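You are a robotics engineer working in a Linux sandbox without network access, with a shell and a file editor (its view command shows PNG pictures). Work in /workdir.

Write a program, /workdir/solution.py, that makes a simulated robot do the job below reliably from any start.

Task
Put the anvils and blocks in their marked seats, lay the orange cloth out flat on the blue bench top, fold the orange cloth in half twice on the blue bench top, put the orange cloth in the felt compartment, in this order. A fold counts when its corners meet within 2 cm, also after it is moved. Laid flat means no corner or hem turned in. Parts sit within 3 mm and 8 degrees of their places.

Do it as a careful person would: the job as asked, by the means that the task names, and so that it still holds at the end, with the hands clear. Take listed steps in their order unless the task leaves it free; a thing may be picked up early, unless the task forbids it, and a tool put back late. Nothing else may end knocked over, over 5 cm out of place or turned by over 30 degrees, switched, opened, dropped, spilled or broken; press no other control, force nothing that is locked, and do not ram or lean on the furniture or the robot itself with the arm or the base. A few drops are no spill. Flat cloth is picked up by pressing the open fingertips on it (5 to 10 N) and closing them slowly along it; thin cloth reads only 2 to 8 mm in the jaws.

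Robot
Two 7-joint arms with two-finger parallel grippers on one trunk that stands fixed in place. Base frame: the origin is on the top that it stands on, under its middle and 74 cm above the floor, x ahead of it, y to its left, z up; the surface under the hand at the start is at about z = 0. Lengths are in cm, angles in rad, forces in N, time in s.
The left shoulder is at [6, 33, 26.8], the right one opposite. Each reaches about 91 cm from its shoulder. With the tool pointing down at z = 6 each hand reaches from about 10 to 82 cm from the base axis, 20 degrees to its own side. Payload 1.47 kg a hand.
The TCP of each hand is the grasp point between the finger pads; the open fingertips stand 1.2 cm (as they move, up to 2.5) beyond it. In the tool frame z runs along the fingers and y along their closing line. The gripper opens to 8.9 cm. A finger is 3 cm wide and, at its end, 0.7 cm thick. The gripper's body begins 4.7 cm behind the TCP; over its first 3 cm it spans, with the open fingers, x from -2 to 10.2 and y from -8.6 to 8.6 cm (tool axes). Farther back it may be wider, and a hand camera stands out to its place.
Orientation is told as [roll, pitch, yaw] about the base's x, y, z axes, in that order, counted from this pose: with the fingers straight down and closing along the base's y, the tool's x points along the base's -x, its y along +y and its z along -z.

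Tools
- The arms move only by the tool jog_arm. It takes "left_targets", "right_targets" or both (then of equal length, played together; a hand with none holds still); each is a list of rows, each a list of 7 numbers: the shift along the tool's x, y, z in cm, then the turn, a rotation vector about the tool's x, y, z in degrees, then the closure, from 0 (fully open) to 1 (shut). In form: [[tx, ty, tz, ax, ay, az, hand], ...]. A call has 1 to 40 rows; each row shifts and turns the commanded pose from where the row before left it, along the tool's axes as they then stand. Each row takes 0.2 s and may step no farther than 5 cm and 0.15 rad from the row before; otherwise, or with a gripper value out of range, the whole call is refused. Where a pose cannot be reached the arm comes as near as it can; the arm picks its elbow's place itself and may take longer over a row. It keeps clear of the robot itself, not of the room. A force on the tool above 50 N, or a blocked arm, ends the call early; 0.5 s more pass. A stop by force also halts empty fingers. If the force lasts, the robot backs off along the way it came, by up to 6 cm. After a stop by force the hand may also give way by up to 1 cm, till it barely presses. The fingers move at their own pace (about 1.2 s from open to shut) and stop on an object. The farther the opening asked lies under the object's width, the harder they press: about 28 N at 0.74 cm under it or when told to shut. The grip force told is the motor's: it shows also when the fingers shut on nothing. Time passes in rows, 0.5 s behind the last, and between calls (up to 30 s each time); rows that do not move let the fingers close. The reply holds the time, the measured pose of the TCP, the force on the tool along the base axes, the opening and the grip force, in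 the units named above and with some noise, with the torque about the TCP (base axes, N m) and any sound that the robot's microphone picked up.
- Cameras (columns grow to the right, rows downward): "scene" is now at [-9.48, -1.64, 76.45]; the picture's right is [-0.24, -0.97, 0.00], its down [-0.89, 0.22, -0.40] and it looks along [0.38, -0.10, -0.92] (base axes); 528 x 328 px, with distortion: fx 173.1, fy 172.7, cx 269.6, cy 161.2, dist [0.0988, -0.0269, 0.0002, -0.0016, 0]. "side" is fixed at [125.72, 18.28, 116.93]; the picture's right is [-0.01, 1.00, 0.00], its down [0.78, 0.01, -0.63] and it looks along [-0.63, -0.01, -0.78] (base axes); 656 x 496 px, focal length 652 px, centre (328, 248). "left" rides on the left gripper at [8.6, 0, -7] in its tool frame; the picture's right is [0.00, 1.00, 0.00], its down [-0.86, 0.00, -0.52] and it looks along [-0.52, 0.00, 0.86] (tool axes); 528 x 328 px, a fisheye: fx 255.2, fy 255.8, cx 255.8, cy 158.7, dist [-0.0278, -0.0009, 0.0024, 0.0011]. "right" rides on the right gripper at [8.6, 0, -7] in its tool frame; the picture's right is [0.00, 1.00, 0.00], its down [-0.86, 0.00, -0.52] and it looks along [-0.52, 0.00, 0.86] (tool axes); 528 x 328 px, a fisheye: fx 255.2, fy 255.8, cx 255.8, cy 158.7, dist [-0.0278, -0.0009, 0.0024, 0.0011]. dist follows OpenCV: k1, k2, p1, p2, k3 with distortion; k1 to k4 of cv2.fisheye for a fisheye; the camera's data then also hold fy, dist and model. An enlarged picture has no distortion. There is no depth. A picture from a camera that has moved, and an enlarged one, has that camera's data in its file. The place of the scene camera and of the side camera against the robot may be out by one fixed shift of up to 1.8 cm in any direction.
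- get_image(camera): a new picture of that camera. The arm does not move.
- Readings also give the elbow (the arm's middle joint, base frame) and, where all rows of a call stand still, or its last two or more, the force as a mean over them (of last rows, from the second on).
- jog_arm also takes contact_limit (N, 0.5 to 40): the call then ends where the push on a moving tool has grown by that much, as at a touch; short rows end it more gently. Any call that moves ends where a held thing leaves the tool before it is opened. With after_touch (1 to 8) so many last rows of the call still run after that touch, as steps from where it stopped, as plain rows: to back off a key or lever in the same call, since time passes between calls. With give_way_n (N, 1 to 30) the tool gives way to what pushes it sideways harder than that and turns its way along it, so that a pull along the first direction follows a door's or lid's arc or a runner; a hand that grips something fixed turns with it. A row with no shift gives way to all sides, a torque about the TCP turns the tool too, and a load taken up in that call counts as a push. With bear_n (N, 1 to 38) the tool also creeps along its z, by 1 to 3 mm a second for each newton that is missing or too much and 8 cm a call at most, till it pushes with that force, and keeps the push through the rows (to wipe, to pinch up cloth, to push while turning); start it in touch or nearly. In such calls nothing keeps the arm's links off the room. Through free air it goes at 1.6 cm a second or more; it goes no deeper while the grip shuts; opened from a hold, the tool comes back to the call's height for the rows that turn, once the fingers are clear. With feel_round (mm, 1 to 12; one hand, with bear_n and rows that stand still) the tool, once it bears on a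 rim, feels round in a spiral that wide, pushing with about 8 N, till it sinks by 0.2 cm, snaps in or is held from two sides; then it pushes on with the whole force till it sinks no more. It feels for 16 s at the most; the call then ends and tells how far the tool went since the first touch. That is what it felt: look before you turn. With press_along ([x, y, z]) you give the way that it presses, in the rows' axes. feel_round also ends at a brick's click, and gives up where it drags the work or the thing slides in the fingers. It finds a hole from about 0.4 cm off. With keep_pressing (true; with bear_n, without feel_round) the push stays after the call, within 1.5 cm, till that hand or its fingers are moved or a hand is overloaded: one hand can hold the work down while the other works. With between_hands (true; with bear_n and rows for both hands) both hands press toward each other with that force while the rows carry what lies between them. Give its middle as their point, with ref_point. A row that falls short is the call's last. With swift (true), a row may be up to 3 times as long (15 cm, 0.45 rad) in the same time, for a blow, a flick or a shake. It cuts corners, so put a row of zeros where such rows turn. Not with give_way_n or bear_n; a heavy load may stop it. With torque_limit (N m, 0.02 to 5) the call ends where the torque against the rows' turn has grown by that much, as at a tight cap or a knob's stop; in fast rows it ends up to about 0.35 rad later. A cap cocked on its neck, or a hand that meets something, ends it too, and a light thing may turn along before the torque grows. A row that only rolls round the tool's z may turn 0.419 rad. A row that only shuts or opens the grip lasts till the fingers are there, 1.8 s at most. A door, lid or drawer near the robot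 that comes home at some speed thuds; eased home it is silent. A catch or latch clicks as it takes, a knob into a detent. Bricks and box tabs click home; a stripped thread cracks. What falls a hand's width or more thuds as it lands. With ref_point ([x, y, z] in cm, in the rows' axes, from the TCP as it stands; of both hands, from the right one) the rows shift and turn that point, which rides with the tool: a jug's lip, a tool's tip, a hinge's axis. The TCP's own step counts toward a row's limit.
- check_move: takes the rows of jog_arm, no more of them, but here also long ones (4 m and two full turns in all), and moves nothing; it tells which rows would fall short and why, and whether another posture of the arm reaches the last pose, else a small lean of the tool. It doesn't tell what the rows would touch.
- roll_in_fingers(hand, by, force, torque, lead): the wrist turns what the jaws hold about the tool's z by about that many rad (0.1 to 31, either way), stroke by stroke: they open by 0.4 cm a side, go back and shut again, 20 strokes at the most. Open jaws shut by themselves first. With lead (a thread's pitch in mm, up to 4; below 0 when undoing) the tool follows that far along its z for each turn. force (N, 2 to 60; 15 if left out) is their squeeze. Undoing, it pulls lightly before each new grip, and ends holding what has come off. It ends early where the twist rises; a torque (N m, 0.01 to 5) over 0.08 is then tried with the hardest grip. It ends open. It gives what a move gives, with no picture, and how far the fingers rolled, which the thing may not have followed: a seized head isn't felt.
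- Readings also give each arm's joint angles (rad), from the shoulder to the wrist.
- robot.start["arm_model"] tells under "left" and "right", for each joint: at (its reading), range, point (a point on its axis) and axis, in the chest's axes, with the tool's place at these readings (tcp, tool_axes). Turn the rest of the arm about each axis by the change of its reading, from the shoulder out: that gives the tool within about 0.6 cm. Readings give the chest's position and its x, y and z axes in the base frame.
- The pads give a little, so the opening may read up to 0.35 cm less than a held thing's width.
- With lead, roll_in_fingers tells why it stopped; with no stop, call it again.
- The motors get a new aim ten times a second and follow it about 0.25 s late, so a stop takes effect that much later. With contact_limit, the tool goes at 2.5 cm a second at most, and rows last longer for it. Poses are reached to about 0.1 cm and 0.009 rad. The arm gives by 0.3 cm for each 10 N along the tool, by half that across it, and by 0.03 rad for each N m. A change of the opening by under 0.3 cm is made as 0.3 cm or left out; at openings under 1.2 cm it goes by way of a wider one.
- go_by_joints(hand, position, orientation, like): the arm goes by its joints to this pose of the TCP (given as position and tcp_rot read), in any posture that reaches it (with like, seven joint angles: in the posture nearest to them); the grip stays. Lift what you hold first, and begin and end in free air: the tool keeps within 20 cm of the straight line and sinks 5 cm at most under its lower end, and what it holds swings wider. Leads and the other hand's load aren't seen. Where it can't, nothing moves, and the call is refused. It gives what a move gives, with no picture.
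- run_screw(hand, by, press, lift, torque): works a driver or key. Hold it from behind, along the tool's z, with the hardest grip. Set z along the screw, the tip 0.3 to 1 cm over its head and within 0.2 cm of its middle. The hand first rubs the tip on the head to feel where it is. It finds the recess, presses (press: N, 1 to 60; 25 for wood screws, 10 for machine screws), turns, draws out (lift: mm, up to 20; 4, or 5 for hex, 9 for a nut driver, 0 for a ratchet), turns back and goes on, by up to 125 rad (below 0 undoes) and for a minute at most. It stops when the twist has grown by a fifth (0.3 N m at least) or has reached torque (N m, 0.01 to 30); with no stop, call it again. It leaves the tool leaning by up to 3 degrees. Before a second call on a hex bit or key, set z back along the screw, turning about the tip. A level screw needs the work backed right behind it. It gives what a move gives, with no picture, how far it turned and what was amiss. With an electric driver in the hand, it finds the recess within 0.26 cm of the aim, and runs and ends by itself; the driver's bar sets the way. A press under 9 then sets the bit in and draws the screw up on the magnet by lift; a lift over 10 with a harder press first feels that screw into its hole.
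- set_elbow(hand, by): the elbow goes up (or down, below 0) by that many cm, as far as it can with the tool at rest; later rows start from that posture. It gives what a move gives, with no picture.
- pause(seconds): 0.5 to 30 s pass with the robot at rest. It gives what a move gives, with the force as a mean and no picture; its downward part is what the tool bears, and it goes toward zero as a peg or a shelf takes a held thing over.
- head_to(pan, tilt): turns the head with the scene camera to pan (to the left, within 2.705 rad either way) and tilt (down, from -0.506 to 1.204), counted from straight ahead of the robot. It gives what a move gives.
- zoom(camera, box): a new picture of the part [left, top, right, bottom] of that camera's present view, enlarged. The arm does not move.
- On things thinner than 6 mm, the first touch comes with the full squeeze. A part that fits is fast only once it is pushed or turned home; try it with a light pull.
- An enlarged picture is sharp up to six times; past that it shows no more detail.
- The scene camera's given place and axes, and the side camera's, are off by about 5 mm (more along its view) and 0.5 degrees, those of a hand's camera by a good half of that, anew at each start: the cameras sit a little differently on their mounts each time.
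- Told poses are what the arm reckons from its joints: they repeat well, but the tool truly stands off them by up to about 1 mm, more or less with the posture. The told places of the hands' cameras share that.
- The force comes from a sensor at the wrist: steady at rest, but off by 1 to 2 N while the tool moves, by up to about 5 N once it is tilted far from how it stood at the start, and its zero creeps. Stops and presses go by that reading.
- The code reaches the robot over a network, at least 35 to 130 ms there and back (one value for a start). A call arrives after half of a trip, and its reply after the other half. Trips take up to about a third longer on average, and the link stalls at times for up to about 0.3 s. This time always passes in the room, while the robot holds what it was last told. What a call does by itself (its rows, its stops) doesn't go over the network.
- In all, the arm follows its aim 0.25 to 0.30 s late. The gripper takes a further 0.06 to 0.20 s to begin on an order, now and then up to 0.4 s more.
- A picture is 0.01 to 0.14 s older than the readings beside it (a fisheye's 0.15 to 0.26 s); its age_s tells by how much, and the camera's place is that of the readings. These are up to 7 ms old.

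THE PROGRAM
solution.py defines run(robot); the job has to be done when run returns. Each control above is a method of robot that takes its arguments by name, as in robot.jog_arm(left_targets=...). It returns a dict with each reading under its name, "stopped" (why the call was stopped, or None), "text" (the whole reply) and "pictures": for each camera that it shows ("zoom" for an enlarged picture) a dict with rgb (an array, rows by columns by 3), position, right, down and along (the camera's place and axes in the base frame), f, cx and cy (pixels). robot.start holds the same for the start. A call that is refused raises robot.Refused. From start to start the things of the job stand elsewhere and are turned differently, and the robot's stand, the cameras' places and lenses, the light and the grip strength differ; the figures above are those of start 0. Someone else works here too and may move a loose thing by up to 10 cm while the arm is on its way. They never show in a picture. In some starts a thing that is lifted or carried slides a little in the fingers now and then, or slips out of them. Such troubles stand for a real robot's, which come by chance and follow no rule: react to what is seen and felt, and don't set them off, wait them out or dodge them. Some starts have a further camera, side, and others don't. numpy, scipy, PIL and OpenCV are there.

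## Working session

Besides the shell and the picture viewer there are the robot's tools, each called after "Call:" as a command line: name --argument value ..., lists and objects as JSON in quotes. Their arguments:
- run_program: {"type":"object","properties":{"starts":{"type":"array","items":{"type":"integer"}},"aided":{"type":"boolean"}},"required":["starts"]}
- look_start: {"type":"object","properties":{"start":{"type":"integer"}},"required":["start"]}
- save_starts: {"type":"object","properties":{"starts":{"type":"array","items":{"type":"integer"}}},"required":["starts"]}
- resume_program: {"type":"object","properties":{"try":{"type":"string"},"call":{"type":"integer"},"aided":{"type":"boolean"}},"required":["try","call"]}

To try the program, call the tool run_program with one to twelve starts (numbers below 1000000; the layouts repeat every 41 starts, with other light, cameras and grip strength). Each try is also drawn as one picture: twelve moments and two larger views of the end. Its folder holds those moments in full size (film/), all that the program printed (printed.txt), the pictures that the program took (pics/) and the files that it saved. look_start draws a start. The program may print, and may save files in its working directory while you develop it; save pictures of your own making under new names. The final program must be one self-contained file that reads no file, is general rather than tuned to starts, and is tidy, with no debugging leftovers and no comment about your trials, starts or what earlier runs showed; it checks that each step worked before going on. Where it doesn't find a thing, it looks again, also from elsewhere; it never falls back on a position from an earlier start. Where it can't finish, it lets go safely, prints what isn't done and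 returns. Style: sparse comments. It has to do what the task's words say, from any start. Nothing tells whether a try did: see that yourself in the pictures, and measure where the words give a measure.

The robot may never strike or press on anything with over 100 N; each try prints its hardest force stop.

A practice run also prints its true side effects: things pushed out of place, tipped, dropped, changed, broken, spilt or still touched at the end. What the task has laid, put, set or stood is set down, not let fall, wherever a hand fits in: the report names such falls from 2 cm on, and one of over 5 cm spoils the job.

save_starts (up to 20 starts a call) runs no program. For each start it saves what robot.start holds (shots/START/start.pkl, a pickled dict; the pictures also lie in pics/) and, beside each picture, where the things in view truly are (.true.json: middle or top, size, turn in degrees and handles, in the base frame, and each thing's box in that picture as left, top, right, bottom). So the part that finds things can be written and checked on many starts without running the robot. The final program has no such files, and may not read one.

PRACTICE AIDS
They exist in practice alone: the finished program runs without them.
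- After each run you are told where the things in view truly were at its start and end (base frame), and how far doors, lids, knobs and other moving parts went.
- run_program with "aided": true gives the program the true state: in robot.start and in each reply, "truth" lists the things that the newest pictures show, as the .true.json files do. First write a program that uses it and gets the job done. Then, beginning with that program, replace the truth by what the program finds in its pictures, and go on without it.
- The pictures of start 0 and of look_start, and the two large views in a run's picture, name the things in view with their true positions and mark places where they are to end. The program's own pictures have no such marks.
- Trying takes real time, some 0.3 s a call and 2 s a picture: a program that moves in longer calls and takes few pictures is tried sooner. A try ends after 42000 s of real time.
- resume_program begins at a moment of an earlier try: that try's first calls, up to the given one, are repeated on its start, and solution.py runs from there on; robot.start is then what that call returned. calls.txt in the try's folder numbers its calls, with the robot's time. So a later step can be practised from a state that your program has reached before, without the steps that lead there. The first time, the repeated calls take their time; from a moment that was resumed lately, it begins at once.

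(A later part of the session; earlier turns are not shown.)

```bash
cd /workdir; cat src/fold.py
```

```text
BITE, CARRY_PITCH = 2.6, 0.65
TRAIN = 24.1
# The lower pad lifts a drooping hem along its arc, or it would fold it under: way outward, height and opening.
SCOOP = [(0.5, -2.0, 4.6), (1.0, -1.5, 4.0), (1.3, -0.9, 3.4), (1.4, -0.3, 2.8), (1.4, 0.1, 2.4), (1.3, 0.2, 2.4), (0.8, 0.2, 2.4),
         (0.3, 0.2, 2.4), *[(0, 0.2, width) for width in (2.4, 1.6, 0.8, 0, 0, 0)]]


def layer_corners(view, corner, inward, screens):
    """Where corners of cloth show in a view from in front, the clearest first: two sharp edges run inward round a bright wedge."""
    grid, angles = pixel_grid([220, 220]), np.radians(np.arange(-30, 31, 7.5))
    places = corner + 0.3 * UP + (grid * 0.04 - 3.2) @ [level(heading(inward) + s * np.pi / 4) for s in (-1, 1)]
    red, _, blue = np.moveaxis(sample(blur(view.rgb, 0.9), view.project(places)), -1, 0)
    tone = np.log(red + 40) - 0.3 * np.log(blue + 40)
    slope, legs = np.dstack([cv2.Scharr(tone, -1, *d) / 32 for d in ((1, 0), (0, 1))]), {}
    for order, angle in product((1, -1), angles):
        along, across = level(angle)[:2][::order], level(angle + np.pi / 2)[:2][::order]
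        rise = np.float32(slope @ across)
        edge = rise - 1.5 * np.abs(slope @ along) - np.max([sample(rise, grid + across * s) for s in (-2.5, 2.5)], 0).clip(0)
        edge = cv2.dilate(np.float32(np.clip(edge / 0.025, 0, 1)), np.ones((2, 2)))
        ahead, behind = (np.mean([sample(edge, grid + along * s) for s in steps], 0) for steps in (range(2, 9), range(-9, -3)))
        legs[order, angle] = ahead - 0.3 * behind
    score = blur(np.max([np.minimum(legs[1, a], legs[-1, b]) for a, b in product(angles, repeat=2) if -0.7 < a + b < 0.45], 0), 1)
    on_cloth = np.roll(red - blue, (-4, -4), (0, 1)) > 0.3 * np.percentile(red - blue, 90)
    peaks = (score == ndimage.maximum_filter(score, 13)) & (score > 0.55) & on_cloth
    found = places[peaks][np.argsort(-score[peaks])]
    return found[in_sight(view, found, 12) & ~hidden(screens, view.pose.p, found, -0.15)]


def clasp_pose(tips, outward, pitch, width=0.0):
    """The right hand pitched over to take a hem between its jaws; tips is the end of the lower pad."""
    axes = tool_axes(heading(outward) - np.pi / 2, -outward * pitch)
    return tips_at(tips + axes[:, 1] * np.sign(axes[2, 1]) * width / 2, axes, width)


class Flip(Hold):
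    """The end of the once folded cloth: the left hand pinches its spine, the right clasps its open corner from the side.

    The last entry of a station tells how far that end is turned over.
    """

    def __init__(self, rig, corner, width):
        self.inset = V.get("inset", 2.6)
        super().__init__(rig, {"left": (corner([width - self.inset, FINGER_IN + 0.1, 0]), corner.R[:, 0])}, [1], V.get("gape", 3.1))
        self.hands, self.reach, self.width = list(HANDS), width - self.inset - BITE - V.get("slack", 0.7), width
        self.station[4] = 0

    def tools(self, station):
        tips, along, roll = station[:3], level(station[3]), station[4]
        lean = lean_to_reach(self.rig.shoulder["left"], tips) - along * V.get("lean", 0.45) * np.sin(roll)
        return {"left": tips_at(tips, tool_axes(station[3] - np.pi / 2 - roll, lean)),
                "right": tips_at(tips - along * (self.reach - V.get("sag", 0.6) * np.sin(roll)), tool_axes(station[3] + np.pi / 2 + roll, along * CARRY_PITCH))}

    def over(self, far, way):
        """Stations by how far the fingers are short of the far corner's hem, their height and the turn."""
        return [np.array([*far([self.reach + BITE + V.get("inward", 0.5), -short, z]), heading(far.R[:, 0]), np.radians(roll)]) for short, z, roll in way]


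class Folding(Spreading):
    """Spreads the cloth, folds it twice and lays it on the felt.

    For a fold the cloth is hung up by one end, its free half is laid down backward, and the held end is brought forward onto it.
    """

    def side_pinch(self, outline, side, offset):
        """A pinch across one side of the outline, offset along it from its middle."""
        outward, middle = outline.facing(*side), outline.at(side).mean(0)
        axes = np.array([np.cross(UP, outward), outward])
        hem = np.polyfit(*axes @ (outline.stretch(*side)[10:-10] - middle).T, 1)
        return middle + [offset, np.polyval(hem, offset) - GAPE - ON_HEM] @ axes, outward

    def turning_point(self, hold, hem, outward):
        return hold.at(hem - outward * (TRAIN - hold.depth), 12, outward)

    def first_holds(self, outline):
        outward, hem = -self.across, self.place(-1, -5)
        side = max(outline.sides, key=lambda side: outline.facing(*side) @ self.way(-80))
        half = min(outline.length(*side) + 0.4, CLOTH_SIDE) / 2 - FINGER_IN
        hold = Hold(self.rig, {h: self.side_pinch(outline, side, SIDE[h] * half) for h in HANDS}, (1, 1), GAPE)
        hold.neat, drop, turning_point = True, CLOTH_SIDE - hold.depth, self.turning_point(hold, hem, outward)
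        yield self.over_brink(hold, outward, drop, [turning_point])
        hold.descent = [hold.at(hem - outward * 9, 12, outward), turning_point]
        yield hold.hang(hold.at(hem + outward * 9, drop + 3.2, outward))

    def free_corner(self, hand, guess, outward, sideways, bluntest):
        """Where a corner of the cloth's free end lies, or None if it is cut off or its layers have come apart."""
        view, axes = self.rig.close_up(hand, guess, 7), np.array([outward, sideways])
        points = view.on_level(np.argwhere(cloth_mask(view, self.site))[::3, ::-1], 0.2)
        points = points[~hidden(self.obstacles + view.fingers, view.pose.p, points, 0.3)] - guess
        points = points[(np.abs(points) < 6).all(1)] @ axes.T
        if len(points) < 200:
            return None
        a, b = points.T
        aside = np.percentile(b[a > np.percentile(a, 99.9) - 3.5], 99.8)
        corner = np.array([np.percentile(a[b > aside - 3.5], 99.8), aside])
        cut = corner.sum() - np.percentile(a + b, 99.98)
        split = norm(points[(a + 0.4 * b).argmax()] - points[(0.4 * a + b).argmax()])
        debug("corner", dict(keep=1, view=view, case=self.site.case), hand, self.site.case.inv()(guess + corner @ axes), *corner, cut, split, cloth_truth(self))
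        return guess + corner @ axes if cut < bluntest and split < 2.0 and norm(corner) < 4 else None

    def free_end(self, hold, bluntest):
        """The left and the right corner that lie before the hands, or None if they are not lying straight."""
        outward, corners = level(hold.station[3]), []
        for h in HANDS:
            sideways = np.cross(UP, outward) * hold.side * SIDE[h]
            guess = at_height(hold.mouth(h, hold.station), 0) + outward * (TRAIN - hold.depth) + sideways * FINGER_IN
            corners.append(self.free_corner(h if h in hold.pinching else "left", guess, outward, sideways, bluntest))
            if corners[-1] is None:
                return None
        hem, axis = corners[0] - corners[1], unit(at_height(np.mean(corners, 0) - hold.station[:3], 0))
        debug("square", norm(hem) - hold.span - 2 * FINGER_IN, hem @ axis)
        return corners if abs(norm(hem) - hold.span - 2 * FINGER_IN) < 2 and abs(hem @ axis) < 1.7 else None

    def lay_back(self, hold, bluntest):
        """Hang the cloth up and lay its free half down; gives that half's corners."""
        self.trail, self.held = None, []
        for way_up in (hold.rise, hold.rise[-2:], hold.rise[-2:]):
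            self.carry(hold, way_up)
            self.tighten(hold)
            self.carry(hold, hold.descent, 3, rest=3)
            corners = self.free_end(hold, bluntest)
            if corners:
                return corners
            debug("ACT", "re")
        self.follow(hold, glide([hold.station, hold.at(hold.station[:3] - 6 * level(hold.station[3]), 1.5)]))
        raise Trouble("the cloth's free end would not lie straight")

    def bring_over(self, hold, hem, outward, ground):
        """Carry the held end forward until it is at hem, and pin it there."""
        short = hold.depth - 1.3
        self.carry(hold, [hold.at(hem - outward * (short + by), z, outward) for by, z in ((6.5, 10.5), (1.5, 4.5), (0, 2.1))], 2.2)
        self.trail, self.last_seen, hold.ground = outward, hem - outward * CLOTH_SIDE / 4, ground
        self.land(hold)

    def corners_apart(self, stacks):
        """The hands that see corners which do not meet; a stack is its place, its number of corners, its diagonal and the view's heading."""
        rig, apart = self.rig, []
        goals = {h: camera_pose(place, 18, heading(self.way(sight)), 0.75) for h, (place, _, _, sight) in stacks.items()}
        rig.move({h: rig.route(h, goal, 8) for h, goal in goals.items()}, FULL_OPEN, step=4.8, swing=0.14, rest=2)
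        for h, (place, count, diagonal, _) in stacks.items():
            view = rig.close_up(h, place + self.way(diagonal), 4.5)
            corners = layer_corners(view, place, self.way(diagonal), self.obstacles)[:count]
            spread = norm(corners[:, None] - corners).max() if len(corners) else np.inf
            debug("front", dict(keep=1, view=view, case=self.site.case, corner=place, inward=self.way(diagonal)), h, len(corners), "SPREAD", float(spread), fold_error(15 if max(s[1] for s in stacks.values()) > 2 else 31), cloth_truth(self))
            if spread > 1.93:
                apart.append(h)
        return apart

    def inspect(self, stacks):
        """Make sure that the corners meet, if need be after pressing them flat."""
        apart = self.corners_apart(stacks)
        if len(stacks) == 2 and apart:
            self.look_from_above(self.last_seen, 20)
        for hand in apart:
            place, count, diagonal, _ = stacks[hand]
            self.pat(hand, place + self.way(diagonal) + UP * count * LAYER, -self.way(diagonal), 2.5)
            if len(apart) == 2:
                self.look_from_above(self.last_seen, 20)
        if apart and self.corners_apart(stacks):
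            raise Trouble("the cloth's corners do not meet")

    def checked(self, outline, length):
        debug("FOLDED", fold_error(length))
        if not (outline.is_rectangle(length, CLOTH_SIDE / 2, 2.2) and 0.935 < outline.share * 2 * CLOTH_SIDE / length < 1.11):
            raise Trouble("the cloth's layers do not lie evenly")
        return outline

    def first_fold(self, hold):
        """The fold is set a little askew, against the way in which the second fold will shift its layers."""
        debug("ACT", "f1")
        self.pinch(hold, 0.8)
        left, right = self.lay_back(hold, 1.4)
        line, hem = unit(left - right), (left + right) / 2
        self.bring_over(hold, hem + line * (0.65 + 0.4 * (hold.station[:3] - hem) @ line), level(heading(line) - np.pi / 2 + 0.02), 0)
        self.unpinch(hold, hold.gape + 0.2)
        self.inspect({"left": (left, 2, 135, 135), "right": (right, 2, 45, 45)})
        return self.checked(self.look(20, 0.3), CLOTH_SIDE)

    def slide(self, spot, layers, facing, shift, spin=0.0, lift=True):
        """Press the open fingertips on the folded cloth and move it over the bench as one piece."""
        rig = self.rig
        self.press_on(Hold(rig, {"left": (at_height(spot, (layers + 1) * LAYER / 2), facing)}, [-1], 7.0, sweep=0), 7.0)
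        start, shares = rig.pose("left"), np.linspace(0, 1, int(max(norm(shift) / 1.5, abs(spin) / 0.13)) + 5)[1:]
        rig.move({"left": [Pose(start.p + at_height(shift, 0) * s, turn(UP * spin * s) @ start.R) for s in shares]}, swing=0.149, rest=1)
        debug("slid", rig.force("left"))
        if lift:
            rig.stroke({"left": np.outer([0.5, 1.5, 4], UP)}, [7.0] * 3)

    def corner_of(self, outline, way):
        """The corner from which one side runs about along way and the other to the left of that, and the first side's length."""
        end, edge = (max(outline.sides, key=lambda side: outline.facing(*side) @ -w) for w in (way, np.cross(UP, way)))
        way = -unit(np.cross(outline.facing(*edge), UP) * outline.length(*edge) + outline.facing(*end) * outline.length(*end))
        corner = Pose(outline.at(end[1]), turn(UP * heading(way)))
        points = corner.inv()(outline.points)
        least = points[norm(points) < 3.5].min(0)
        return Pose(corner(least), corner.R), points[points[:, 1] < 5, 0].max() - least[0]

    def clasp(self, outline, layers, way, press, spot, facing, angle, grasp):
        """Slide the open corner off the bench's edge into the right hand's waiting jaws.

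        The fingers come in at angle to the cloth's side, and their tips reach grasp along it and across it.
        """
        rig, length = self.rig, 2 * CLOTH_SIDE / layers
        corner, _ = self.corner_of(outline, way)
        goal = Pose(self.place(spot, self.brink + 1.2), turn(UP * heading(facing)))
        spin = wrap(heading(facing) - heading(corner.R[:, 0]))
        self.slide(corner(press), layers, self.way(175 - np.degrees(max(spin, 0))), goal(press) - corner(press), spin)
        self.last_seen = (goal @ corner.inv())(outline.middle)
        for _ in range(2):
            outline = self.checked(self.look(8 + 0.4 * length), length)
            self.brink = self.find_brink(outline.view, spot)
            corner, width = self.corner_of(outline, facing)
            inward, back, tips = corner.R[:, 1], -corner.R @ level(angle), corner([*grasp, 0])
            shift = inward * ((self.place(0, self.brink - 0.7) - tips - 1.55 * np.cross(back, UP)) @ self.across) / (inward @ self.across)
            debug("edge", self.brink, self.site.case.inv()(corner.p), np.degrees(heading(corner.R[:, 0]) - heading(self.along)), width, norm(shift))
            waiting = clasp_pose(tips + shift - 2.2 * UP, back, 1.3, 4.6)
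            beside = waiting.shifted(-2.5 * self.across)
            if not (rig.move({"right": rig.route("right", beside.shifted(9 * UP), 14) + [beside.shifted(4.5 * UP)]}, 4.6, rest=1)
                    and rig.move({"right": [beside, waiting]}, step=0.5, contact_limit=12, rest=2)):
                raise Trouble("the right hand did not get to the bench's edge")
            debug("waiting", rig.force("right"), rig.state["right_joint angles"], rig.pose("right").p - waiting.p)
            fingers = inward if layers == 2 else self.way(170)
            self.slide(corner(press), layers, fingers, shift, lift=False)
            debug("hand", dict(keep=1, view=rig.close_up("right", tips + shift, 5), case=self.site.case), cloth_truth(self))
            away = -corner.R @ level(np.pi / 2 - angle)
            scoop = [clasp_pose(tips + shift + away * by + UP * z, back, 1.3, w).p - waiting.p for by, z, w in SCOOP]
            rig.stroke({"right": scoop}, [w for *_, w in SCOOP])
            debug("clasped", rig.width("right"), rig.force("right"))
            debug("hand", dict(keep=1, view=rig.close_up("right", tips + shift, 4), case=self.site.case), cloth_truth(self))
            if layers / 2 + 0.4 < rig.width("right") / LAYER < 2.3 * layers:
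                return corner.shifted(shift), width
            rig.move({"right": waiting}, 4.6, rest=4)
            rig.stroke({"left": [*np.linspace(0, -shift, 7), *(np.outer([0.5, 1.5, 4], UP) - shift)]}, [7.0] * 10)
        raise Trouble("the right hand did not catch the cloth's corner")

    def unclasp(self, outward):
        way = (0, 0.3), (0, 0.6), (0, 0.7), (0.5, 0.7), (1.5, 0.8), (2.5, 1.1), (3.3, 1.8), (3.8, 3), (3.9, 6)
        self.rig.stroke({"right": [outward * by + UP * z for by, z in way]}, [2.0] * len(way))

    def second_fold(self, outline):
        debug("ACT", "f2")
        rig = self.rig
        corner, width = self.clasp(outline, 2, self.across, [8.5, 14.5, 0], -1, self.way(V.get("facing", 10)), 0, (BITE, FINGER_IN))
        along, forward, back = corner.R[:, 0], corner.R[:, 1], V.get("back", 7)
        rig.move({"right": clasp_pose(corner([BITE + 0.6, FINGER_IN + 0.3, 1.4]), -along, CARRY_PITCH)})
        rig.stroke(dict.fromkeys(HANDS, np.outer(np.linspace(0, back, 12), forward)), dict(left=[7.0] * 12, right=[0] * 12))
        rig.stroke({"left": np.outer([0.5, 1.5, 4], UP)}, [7.0] * 3)
        corner = corner.shifted(back * forward)
        debug("peek", self, corner([8, 15, 0]), self.site.case.inv()(corner.p))
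        debug("joints", self.rig.state["right_joint angles"], self.site.case.inv()(self.rig.state["right_elbow"]))
        hold = Flip(rig, corner, width)
        self.pinch(hold, 0.9, V.get("thinnest", 0))
        debug("hand", dict(keep=1, view=rig.close_up("left", hold.station[:3], 5)))
        far, apex = corner.shifted(CLOTH_SIDE * forward), V.get("apex", 15.2)
        self.turn_over(hold, hold.over(far, [(29, 2.5, 10), (26.4, 7, 45), (21.2, apex - 2.6, 72), (15.6, apex, 90)]))
        seen = self.free_corner("left", far.p, forward, -along, 2.2)
        far = Pose(far.p if seen is None else seen, far.R)
        self.turn_over(hold, hold.over(far, [(10, apex - 1.8, 115), (4.7, 7.8, 145)]))
        seen = self.free_corner("right", far.p, forward, -along, 2.2)
        far = Pose(far.p if seen is None else seen, far.R)
        self.turn_over(hold, hold.over(far, [(2.4, 3.8, 168), (1.8, 1.4, 180)]))
        debug("hand", dict(keep=1, view=rig.close_up("left", hold.station[:3], 7)))
        mouth, yaw = at_height(hold.station[:3], 0), tool_yaw(rig.pose("left").R)
        jaws = lambda by, z, width: tips_at(mouth + along * (by + width / 2) + UP * z, tool_axes(yaw), width)
        start, out = rig.pose("left").p, V.get("stroke", 2.6)
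        way = [(0, 1.0, 0), (0, 0.8, 1.2), (-0.2, 0.8, 2.2), (-0.4, 0.8, 3), (-0.5, 0.6, 3), (-0.5, 0.4, 3), (-0.5, 0.2, 3), (-0.5, 0.2, 3),
               *[(by, 0.2, 3) for by in np.linspace(-0.5, out, 8)], (out, 0.2, 3)]
        rig.stroke({"left": [jaws(*step).p - start for step in way], "right": np.outer(np.minimum(np.arange(len(way)) / 5, 1), -0.7 * UP)},
                   dict(left=[step[2] for step in way], right=[0] * len(way)))
        debug("peek", self, far([8, -8, 0]), rig.force("left"), rig.force("right"))
        rig.stroke({"right": [0.2 * UP, 0.5 * UP]}, [0, 0])
        self.unclasp(-along)
        debug("joints", rig.state["right_joint angles"], self.site.case.inv()(rig.state["right_elbow"]), rig.state["left_joint angles"])
        rig.stroke({"left": np.outer([0.5, 2, 5], UP)}, [3] * 3)
        debug("peek", self, far([8, -8, 0]))
        self.corners_apart({"right": (far.p, 4, -35, -15)})
        self.last_seen = far([8, -8, 0])
        return self.checked(self.look(14, 0.3), CLOTH_SIDE / 2)

    def turn_over(self, hold, waypoints):
        stations = glide(np.array([hold.station, *waypoints]) * [1, 1, 1, 1, 3], 1.5) / [1, 1, 1, 1, 3]
        if not self.follow(hold, stations, rest=2) or not all(map(self.holds, HANDS)):
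            debug("lost", hold.station, [self.rig.width(h) for h in hold.hands])
            raise Trouble("the cloth did not stay in the fingers")
        debug("peek", self, hold.station[:3], [self.rig.width(h) for h in hold.hands], [self.rig.force(h) for h in hold.hands])
        debug("joints", self.rig.state["right_joint angles"], self.site.case.inv()(self.rig.state["right_elbow"]))
        if abs(self.rig.state["right_joint angles"][2]) > 0.5 and hold.station[2] > 5:
            self.rig.note(self.rig.robot.set_elbow(hand="right", by=10))
            debug("elbow", self.rig.state["right_joint angles"], self.site.case.inv()(self.rig.state["right_elbow"]), self.rig.state["text"][:200])

    def stow(self, outline):
        """Take the packet by its four corners, so that they stay together, and lay it on the felt."""
        debug("ACT", "st")
        rig, felt, outward = self.rig, self.site.case(FELT), self.way(-45)
        frame, _ = self.clasp(outline, 4, -self.across, [7.9, 8.5, 0], -9, self.way(8), np.pi / 4, (2.3, 2.3))
        corner, back, drop = frame.p, -frame.R @ level(np.pi / 4), 18
        rig.stroke({"left": np.outer([0.5, 1.5, 4], UP)}, [7.0] * 3)
        rig.move({"left": rig.route("left", Pose(self.place(-3, 12) + 28 * UP, tool_axes(heading(-self.across))))})
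        up = [clasp_pose(corner - back * by + UP * z, back, pitch) for by, z, pitch in ((5, 5, 1.0), (10, 14, 0.6))]
        up.append(clasp_pose(self.place(-9, -13) + UP * (drop + 9), self.way(255), 0.45))
        over, down = ([clasp_pose(felt + outward * by + UP * z, outward, 0.45) for by, z in way] for way in
                      (((-4, drop + 7), (-10, drop + 4), (-10.5, drop + 1.5)), ((-6, drop - 1.6), (2, 9), (6.1, 3.4), (7.5, 1.6))))
        self.trail = None
        for way, step, rest in ((up, 2.5, 0), (over, 2, 3), (down, 1.5, 1)):
            arrived = rig.move({"right": way}, step=step, rest=rest)
            self.last_seen = rig.pose("right").p
            debug("peek", self, rig.pose("right").p, rig.width("right"), rig.force("right"))
            if not (arrived and self.holds("right")):
                if self.holds("right") and self.last_seen[2] > 9:
                    rig.move({"right": rig.route("right", clasp_pose(self.place(-8, -5) + 2 * UP, back, 0.45), self.last_seen[2])}, step=2.5)
                raise Trouble("the cloth did not get to the felt")
        self.unclasp(outward)
        debug("peek", self, felt + 8 * outward)
        self.pat("right", felt + 10.4 * outward + 4 * LAYER * UP, outward, 1.5)
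        self.inspect({"right": (felt + 10.5 * outward, 4, 135, 135)})
        self.last_seen = felt
        outline = self.checked(self.look(14, FELT[2] + 0.3), CLOTH_SIDE / 2)
        debug("STOWED", np.abs(self.site.case.inv()(outline.points) - FELT).max(0), fold_error(15))
        if np.any(np.abs(self.site.case.inv()(outline.points) - FELT)[:, :2] > FELT_HALF + 0.3):
            raise Trouble("the cloth is not inside the felt compartment")

    def run(self):
        while True:
            self.steps_done = 0
            hold = self.spread(lambda outline: self.first_feasible(self.first_holds(outline)))
            try:
                self.steps_done = 1
                packet = self.second_fold(self.first_fold(hold))
                self.steps_done = 2
                return self.stow(packet)
            except (Trouble, self.rig.robot.Refused) as trouble:
                self.recover(trouble)
```

```bash
cd /workdir; cat src/cloth.py
```

```text
CLOTH_SIDE, LAYER = 31.2, 0.11
GAPE, FINGER_IN, ON_HEM = 4.1, 1.7, 1.1
PATIENCE = 1500


def cloth_mask(view, site):
    """The cloth's pixels; against the wood of the case only its full colour tells it apart."""
    tones, pixels = colours(view.rgb), pixel_grid(view.size)[::2, ::2]
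    ground = view.on_level(pixels, 0)
    felt = np.all([np.abs(site.case.inv()(view.on_level(pixels, z)) - FELT)[..., :2] < FELT_HALF - 0.3 for z in (FELT[2], CASE_TOP)], (0, 3))
    wood, near = (mask.repeat(2, 0).repeat(2, 1) for mask in
                  (hidden(CASE.placed(site.case), view.pose.p, ground, 0.8) & ~felt, site.bench.depth(ground) > -60))
    plain = is_orange(view.rgb) & near & ~wood
    hue, saturation, value = np.median(tones[:, plain], 1) if plain.sum() > 3000 else (27, 0.72, 0.9)
    full = (np.abs(tones[0] - hue) < 5) & (tones[1] > 0.86 * saturation) & (tones[2] > 0.6 * value) & near
    return ndimage.binary_opening(plain | ndimage.binary_opening(full, np.ones((7, 7))), iterations=2)


class Outline:
    """The cloth's outline on the bench, anticlockwise in even steps; its marks are where it bends."""

    STEP = 0.25

    def __init__(self, view, pixels, z):
        points = view.on_level(pixels, z) * [1, 1, 0]
        if cv2.contourArea(np.float32(points[:, :2]), True) < 0:
            points = points[::-1]
        points = ndimage.gaussian_filter1d(points, 1.5, 0, mode="wrap")
        way = np.cumsum(norm(points - np.roll(points, 1, 0)))
        steps = np.arange(0, way[-1], self.STEP)
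        self.points = np.array([np.interp(steps, way, c, period=way[-1]) for c in points.T]).T
        self.view, self.z = view, z
        self.share, self.middle = area(self.points) / CLOTH_SIDE ** 2, (self.points.min(0) + self.points.max(0)) / 2
        ahead, behind = np.roll(self.points, -8, 0) - self.points, self.points - np.roll(self.points, 8, 0)
        bend = wrap(heading(ahead.T) - heading(behind.T))
        self.marks = np.flatnonzero((bend == ndimage.maximum_filter1d(bend, 21, mode="wrap")) & (bend > 0.3))
        self.corners = max(combinations(self.marks, 4), key=lambda four: area(self.at(four)), default=(0, 1, 2, 3))
        self.sides = list(zip(self.corners, np.roll(self.corners, -1)))

    def at(self, marks):
        return self.points[np.asarray(marks) % len(self.points)]

    def depth(self, point):
        return cv2.pointPolygonTest(np.float32(self.points[:, :2]), (float(point[0]), float(point[1])), True)

    def edges(self, mark, near=3, far=20):
        """The directions in which the outline leaves a mark, ahead and behind."""
        return unit(self.at([mark + far, mark - far]) - self.at([mark + near, mark - near]))

    def angle(self, mark, near=3, far=20):
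        ahead, behind = self.edges(mark, near, far)
        return (heading(behind) - heading(ahead)) % (2 * np.pi)

    def shading(self, mark):
        """How unevenly the cloth is lit just inside a mark."""
        patch = self.at(mark) + (pixel_grid([30, 30]) * 0.1 + 0.6) @ self.edges(mark, 1, 14) + UP * self.z
        tone = np.log(blur(sample(self.view.rgb, self.view.project(patch)).mean(-1), 1.5) + 5)
        return np.hypot(*np.gradient(tone, 0.1)).mean()

    def neatness(self, mark):
        """The log odds that a mark is one of the cloth's own corners, lying flat."""
        bluntness = max(self.angle(mark, 0, 5) - 1.85, 0)
        return 1.8 - 3.8 * bluntness - 2 * abs(self.angle(mark, 2, 12) - np.pi / 2) - 4 * self.shading(mark)

    def length(self, first, last):
        return norm(self.at(last) - self.at(first))

    def facing(self, first, last):
        return unit(np.cross(self.at(last) - self.at(first), UP))

    def stretch(self, first, last):
        return self.at(first + np.arange((last - first) % len(self.points) + 1))

    def waviness(self, first, last):
        return np.abs((self.stretch(first, last) - self.at(first)) @ self.facing(first, last)).max()

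    def is_rectangle(self, long, short, tolerance):
        lengths = sorted(self.length(*side) for side in self.sides)
        return (np.abs(np.subtract(lengths, [short, short, long, long])).max() < tolerance
                and max(self.waviness(*side) for side in self.sides) < tolerance)

    def faulty_corners(self, bluntest):
        """Those corners of the best fitting square that the cloth does not fill, each with its diagonal and what is cut off."""
        yaw = np.angle(sum(np.exp(4j * heading(self.facing(*side))) for side in self.sides)) / 4
        ways, points, faults = np.array([level(yaw + k * np.pi / 2) for k in range(4)]), self.points - self.middle, []
        for pair in zip(ways, np.roll(ways, 1, 0)):
            corner, diagonal = np.percentile(points @ np.transpose(pair), 86, 0) @ pair, unit(sum(pair))
            mark = (points @ diagonal).argmax()
            cut = (corner - points[mark]) @ diagonal
            if cut > 1.4 or self.angle(mark, 0, 8) > bluntest:
                faults.append((self.middle + corner, diagonal, cut))
        return faults

    def is_flat(self, bluntest):
        return self.share > 0.95 and self.is_rectangle(CLOTH_SIDE - 0.4, CLOTH_SIDE - 0.4, 1.4) and not self.faulty_corners(bluntest)


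def upright_reach(height):
    return np.sqrt(62.5 ** 2 - height ** 2) + 7.4


def lean_to_reach(shoulder, tips, stretch=0.0):
    """How far, and which way, the fingers must lean outward to get to a place."""
    out = at_height(tips - shoulder, 0)
    return unit(out) * max(norm(out) - upright_reach(tips[2]) - stretch, 0) / 26


def hands_apart(tools, shoulders):
    balls, radii = np.array([[0, 0, -11], [0, 0, -22], [8, 0, -10]]), np.array([5.5, 5.0, 2.9])
    gaps = norm(tools["left"](balls)[:, None] - tools["right"](balls)) - radii - radii[:, None]
    forearms = [norm((np.linspace(tools[h].p, shoulders[h], 30) - tools[OTHER[h]](balls[1]))[:, :2]).min() for h in HANDS]
    return gaps.min() > 0.5 and min(forearms) > 10.5


def glide(waypoints, pace=3.4):
    """Stations along the waypoints, smoothed over the time of one swing of the hanging cloth."""
    way = np.r_[0, np.cumsum(norm(np.diff(waypoints, axis=0) * [1, 1, 1, 28, 3]) + 1e-6)]
    steps = np.clip(np.arange(-2, way[-1] // pace + 5) * way[-1] / (way[-1] // pace + 1), 0, way[-1])
    return np.array([np.convolve(np.interp(steps, way, c), np.ones(4) / 4, "valid") for c in np.transpose(waypoints)]).T


class Hold:
    """One pinch, or two side by side, that move as one.

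    A pinch is given by its mouth, where the inner finger stands, and the way from there to the outer finger.
    A station is the mouths' middle, the heading of that way, and how much each hand is still turned to its own.
    """

    def __init__(self, rig, pinches, cameras, gape, sweep=1):
        self.rig, self.hands, self.gape, self.sweep = rig, list(pinches), gape, sweep
        self.depth, self.pinching = gape + ON_HEM, self.hands
        middle, outward = np.mean(list(pinches.values()), 0)
        half = pinches[self.hands[0]][0] - middle
        line = half if len(pinches) == 2 else np.cross(UP, outward)
        self.side = np.sign(np.cross(outward, line)[2])
        self.span, self.ground = 2 * norm(half), middle[2]
        self.station = np.array([*middle, heading(line) - self.side * np.pi / 2, 1])
        self.yaws = {h: -camera * self.side * np.pi / 2 for h, camera in zip(pinches, cameras)}
        self.skews = {h: wrap(heading(way) - self.station[3]) for h, (_, way) in pinches.items()}
        self.rise, self.descent, self.idle, self.neat, self.trusts = [], [], {}, False, {}

    def widen(self, by):
        self.gape, self.depth = self.gape + by, self.depth + by
        self.station[:3] -= by * level(self.station[3])

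    def at(self, point, z, outward=None):
        spin = 0 if outward is None else wrap(heading(outward) - self.station[3])
        return np.array([*at_height(point, z), self.station[3] + spin, 0])

    def mouth(self, hand, station):
        return station[:3] + level(station[3] + self.side * np.pi / 2) * SIDE[hand] * self.span / 2

    def tools(self, station):
        tools = {}
        for h in self.hands:
            tips, yaw = self.mouth(h, station), station[3] + station[4] * self.skews[h] + self.yaws[h]
            tools[h] = tips_at(tips, tool_axes(yaw, lean_to_reach(self.rig.shoulder[h], tips)))
        return tools

    def jaws(self, hand, width):
        """The tool at the present station with both fingertips down; for reach it may only lean sideways."""
        facing = self.station[3] + self.station[4] * self.skews[hand]
        mouth, outward, sideways = self.mouth(hand, self.station), level(facing), level(facing + np.pi / 2)
        need = max((lean_to_reach(self.rig.shoulder[hand], mouth + outward * by, 0.7) for by in (0, self.sweep * self.gape / 2)), key=norm)
        roll = np.clip(need @ need / (need @ sideways + 1e-9), -0.6, 0.6)
        tips = mouth + outward * self.sweep * width / 2 + UP * 1.4 * abs(roll)
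        return tips_at(tips, tool_axes(facing + self.yaws[hand], sideways * roll), width)

    def hang(self, top):
        shares = [[0, 0, 0.1, 0, 0], [0.1, 0.1, 0.35, 0.1, 0.3], [0.75, 0.75, 1, 0.9, 1], [1] * 5]
        self.rise = list(self.station + (top - self.station) * shares)
        return self

    def lay(self, end, forward, drop, travel):
        """Plan to hang the cloth up, drop long, and to draw it out over travel to the end."""
        steep = min(drop - 6, travel - 11)
        self.descent = [self.at(end - forward * left, z, forward) for left, z in ((steep + 4, steep + 3), (3, 3), (0, 2.5))]
        return self.hang(self.at(end - forward * travel, drop + 4.5, forward))

    def feasible(self, obstacles):
        rig, stations = self.rig, glide([self.station, *self.rise, *self.descent], 6)
        path = [{h: self.jaws(h, self.gape) for h in self.hands}] + [self.tools(s) for s in stations]
        for h, tool in path[0].items():
            twists = np.unwrap([rig.wrist_turn(h, tools[h]) for tools in path])
            leans = [norm(tool_lean(tools[h].R)) for tools in path]
            nearest = min(norm((tools[h].p - rig.shoulder[h])[:2]) for tools in path)
            if np.abs(twists).max() > (2.8 if self.span > 16 else 3.45 if self.span else 2.97) or leans[0] > 0.36 or max(leans) > 0.7 or nearest < 25.5:
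                debug("no", h, np.abs(twists).max(), leans[0], max(leans), nearest)
                return False
            if gap(obstacles, tool(gripper_points(self.gape)) + UP * 0.8) < 0.5:
                debug("no", h, "gap")
                return False
        return len(self.hands) == 1 or all(hands_apart(tools, rig.shoulder) for tools in path)


class ClothWork:
    """Looking at the cloth, pinching it, carrying it and setting it down."""

    def __init__(self, site):
        self.site, self.rig = site, site.rig
        self.along, self.across = site.case.R[:, 0], site.case.R[:, 1]
        self.obstacles = CASE.placed(site.case) + ROBOT_FEET
        shoulder = site.case.inv()(self.rig.shoulder["right"])
        self.middle = site.case([max(shoulder[0] + 55.5, 17) + CLOTH_SIDE / 2, shoulder[1] + 7, 0])
        self.last_seen, self.missed = self.place(6, -5), []
        self.brink = self.find_brink(self.look_from_above(self.place(0, -20), 20), -5)
        debug("brink", self.brink, site.case.inv()(self.middle))

    def place(self, along, across):
        return self.middle + along * self.along + across * self.across

    def way(self, degrees):
        return level(heading(self.along) + np.radians(degrees))

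    def look_from_above(self, middle, radius):
        rig, height = self.rig, min(1.6 * radius + 6, 45)
        out = at_height(middle + (0.3 * height - 6.5) * self.across - rig.shoulder["left"], 0)
        over = at_height(rig.shoulder["left"] + unit(out) * np.clip(norm(out), 22, upright_reach(height)), height)
        aside = self.site.case([-8 if norm(middle - self.site.case.p) < 16 else 4, -19, 21])
        goals = {"left": Pose(over, tool_axes(heading(-self.across))), "right": Pose(aside, tool_axes(heading(self.way(225))))}
        if not rig.move({h: rig.route(h, goal, 10) for h, goal in goals.items()}, FULL_OPEN, step=4.8, swing=0.14, rest=2):
            for hand in HANDS[::-1]:
                rig.travel(hand, goals[hand])
        for hand, swivel in zip(HANDS, (1.5, 0.4)):
            if abs(rig.state[hand + "_joint angles"][2]) > swivel:
                rig.repose(hand, goals[hand])
        return rig.close_up("left", at_height(middle, 0), radius)

    def find_brink(self, view, spot):
        """How far across the bench its free edge lies: at the first marked change of colour, going outward."""
        offsets = np.arange(-17, -40, -0.05)
        strip = self.place(spot + np.arange(-7, 12, 0.5)[:, None], offsets[:, None, None])
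        pixels = view.project(strip)
        clear = view.inside(pixels) & (sample(blur(cloth_mask(view, self.site), 2), pixels) < 0.01)
        clear &= ~hidden(view.fingers, view.pose.p, strip, 0.4)
        tones = np.log(sample(blur(view.rgb, 1), pixels) + 10)
        steps = np.where(clear[4:] & clear[:-4], norm(tones[4:] - tones[:-4]), 0)
        steps = np.percentile(ndimage.gaussian_filter1d(steps, 3, 0), 60, 1)
        marked = (steps == ndimage.maximum_filter1d(steps, 21)) & (steps > np.clip(0.3 * steps.max(), 0.035, 0.055))
        if not marked.any():
            raise Trouble("the bench's edge was not found")
        debug("steps", steps[marked].round(3), np.median(steps))
        return offsets[marked.argmax() + 2]

    def look(self, radius=25, z=0.2):
        """The cloth's whole outline, looked for first where it was left."""
        spots = [self.last_seen, self.place(12, -8), self.site.case(FELT), self.place(5, 18), self.place(28, 5)]
        for _ in range(8):
            if not spots:
                break
            view = self.look_from_above(spots.pop(0), radius)
            found = blobs(cloth_mask(view, self.site))
            outline = found and Outline(view, found[0], z)
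            if outline and outline.share > 0.04:
                debug("look", dict(keep=1, view=view, outline=outline.points, case=self.site.case, z=z), outline.share * 973.44, np.array([(outline.length(*s), outline.waviness(*s), outline.angle(s[0], 0, 8)) for s in outline.sides]).T.round(1).tolist(), cloth_truth(self))
                self.last_seen = outline.middle
                if in_sight(view, outline.points + UP * z, 4).mean() > 0.995:
                    return outline
                spots.insert(0, outline.middle)
            radius = 29
        raise Trouble("the cloth was not found")

    def first_feasible(self, holds):
        for hold in holds:
            if sum(norm(hold.station[:3] - place) < 1.5 for place in self.missed) < 2 and hold.feasible(self.obstacles):
                return hold

    def touch_down(self, hold, width, routes):
        """Follow the routes down until the fingertips just bear."""
        rig = self.rig
        hold.idle = {h: rig.force(h)[2] for h in routes}
        if not rig.move(routes, width, step=4.8, swing=0.14, rest=2):
            raise Trouble("the fingers did not get down to the bench")
        for _ in range(3):
            light = [h for h in routes if rig.force(h)[2] - hold.idle[h] < 1]
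            if light:
                rig.stroke({h: [UP * -0.18] * 3 for h in light}, [width] * 3)
        debug("down", {h: (rig.force(h), np.array(rig.state[h + "_wrist_torque"]) @ rig.pose(h).R) for h in routes}, list(hold.idle.values()))

    def press_on(self, hold, width, run_up=0.0):
        """Set the fingertips on the cloth; gliding in over a run-up lays a curled edge down outward."""
        slope = (3, 1), (1.6, 1), (0.9, 0.95), (0.6, 0.7), (0.45, 0.35), (0.3, 0.05), (-0.06, 0)
        ways = {h: [hold.jaws(h, width).shifted(UP * z - share * run_up * level(hold.station[3])) for z, share in slope] for h in hold.pinching}
        self.touch_down(hold, width, {h: self.rig.route(h, way[0], 11) + way[1:] for h, way in ways.items()})

    def pat(self, hand, spot, outward, run_up):
        """Press a raised corner flat with the shut fingers."""
        rig = self.rig
        holds = [Hold(rig, {hand: (spot, outward)}, [camera], 0) for camera in (1, -1)]
        hold = self.first_feasible(sorted(holds, key=lambda h: abs(rig.wrist_turn(hand, h.jaws(hand, 0)) - rig.last_joint(hand))))
        if hold:
            debug("ACT", "i", self.site.case.inv()(spot))
            self.press_on(hold, 0, run_up)
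            self.knead(hold, [0] * 10, 5, {hand: np.outer([0] * 7 + [0.6, 2, 5], UP)})

    def knead(self, hold, widths, force, shifts=None):
        """Work the jaws under a steady push while each inner fingertip keeps its place, but for the shifts."""
        rig, ways = self.rig, {}
        for h in hold.pinching:
            start = hold.jaws(h, rig.opening[h]).p + UP * 0.05 * (force + hold.idle[h] - rig.force(h)[2])
            ways[h] = np.array([hold.jaws(h, width).p - start for width in widths]) + (shifts[h] if shifts else 0)
        rig.stroke(ways, list(widths))

    def pinch(self, hold, thickest=2.0, thinnest=0.0):
        """Press the open fingertips on the cloth and close them along it, so that it rises between them in a ridge.

        A ridge that stands across the jaws, or lacks a layer, is let out and made again, of another size.
        """
        rig, hands = self.rig, hold.pinching
        self.missed.append(hold.station[:3].copy())
        for wider in (0.6, -1.0, None):
            self.press_on(hold, hold.gape, 1.3 * hold.neat)
            self.knead(hold, np.r_[np.linspace(hold.gape, 0, int(2 * hold.gape) + 1), 0, 0], 9)
            debug("closed", hold.gape, [(rig.width(h), float(rig.force(h)[2])) for h in hands])
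            if max(map(rig.width, hands)) < thickest or not wider:
                rig.stroke(dict.fromkeys(hands, np.outer([0.4, 1.0, 1.7], UP)), [0] * 3)
                hold.station[2] += 1.2
                debug("pinched", [rig.width(h) for h in hands], [round(float(norm(tool_lean(rig.pose(h).R))), 2) for h in hands])
                if min(map(rig.width, hands)) > max(thinnest if wider else 0, 1.1 * LAYER):
                    self.missed = []
                    return
                self.land(hold, 0)
                wider = thinnest and wider
            self.unpinch(hold, hold.gape)
            if not wider:
                raise Trouble("the fingers did not catch the cloth")
            hold.widen(wider)

    def unpinch(self, hold, width):
        """Open under a push, which draws the pinched ridge flat again."""
        lifts = np.outer([0] * 9 + [0.6, 2, 4], UP)
        self.knead(hold, np.r_[0, np.linspace(1.2, width, 6), [width] * 5], 5, dict.fromkeys(hold.pinching, lifts))

    def holds(self, hand):
        return self.rig.opening[hand] == 0 and self.rig.width(hand) > 0.6 * LAYER

    def follow(self, hold, stations, **options):
        path = [hold.tools(s) for s in stations]
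        arrived = self.rig.move({h: [tools[h] for tools in path] for h in hold.hands}, step=4.9, swing=0.145, **options)
        hold.station = stations[-1 if arrived else np.argmin([norm(tools["left"].p - self.rig.pose("left").p) for tools in path])]
        return arrived

    def carry(self, hold, waypoints, pace=3.4, **options):
        if not self.follow(hold, glide([hold.station, *waypoints], pace), **options) or not all(map(self.holds, hold.hands)):
            debug("lost", hold.station, [self.rig.width(h) for h in hold.hands])
            self.put_down(hold)
            raise Trouble("the cloth did not stay in the fingers")
        debug("peek", self, hold.station[:3], [self.rig.width(h) for h in hold.hands])

    def put_down(self, hold):
        """Lower what is still held onto the free part of the bench."""
        if any(map(self.holds, hold.hands)):
            spot, height = hold.station[:3], hold.station[2]
            if height > 13 or any(gap(self.obstacles, tool(gripper_points(6))) < 1 for tool in hold.tools(hold.at(spot, 1.5)).values()):
                spot = self.place(0, 10)
            self.follow(hold, glide([hold.station, hold.at(spot, min(height, 12)), hold.at(spot, 1.5)]))
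        self.last_seen = hold.station[:3]

    def land(self, hold, back=0.6):
        """Set the pinches down a little backward, so that the edge before them lies outward."""
        way = UP * (hold.station[2] - hold.ground) + back * level(hold.station[3])
        hold.station = hold.station - np.r_[way, 0, 0]
        self.touch_down(hold, 0, {h: [hold.jaws(h, 0).shifted(way * s - UP * 0.03) for s in (0.75, 0.45, 0.2, 0)] for h in hold.pinching})

    def let_go(self):
        """Open the shut hands and draw them back; one that is pitched over rises as its lower finger comes down."""
        widths, back = np.array([1.5, 3, 4.5, 6, 6, 6, 6, 6]), np.array([0, 0, 0, 0, 0, 0, 1, 3])
        axes = {h: self.rig.pose(h).R for h in HANDS if self.rig.opening[h] == 0}
        if axes:
            self.rig.stroke({h: np.outer(widths * (0.02 + abs(R[2, 1]) / 2), UP) - np.outer(back, R[:, 2]) for h, R in axes.items()}, list(widths))
```

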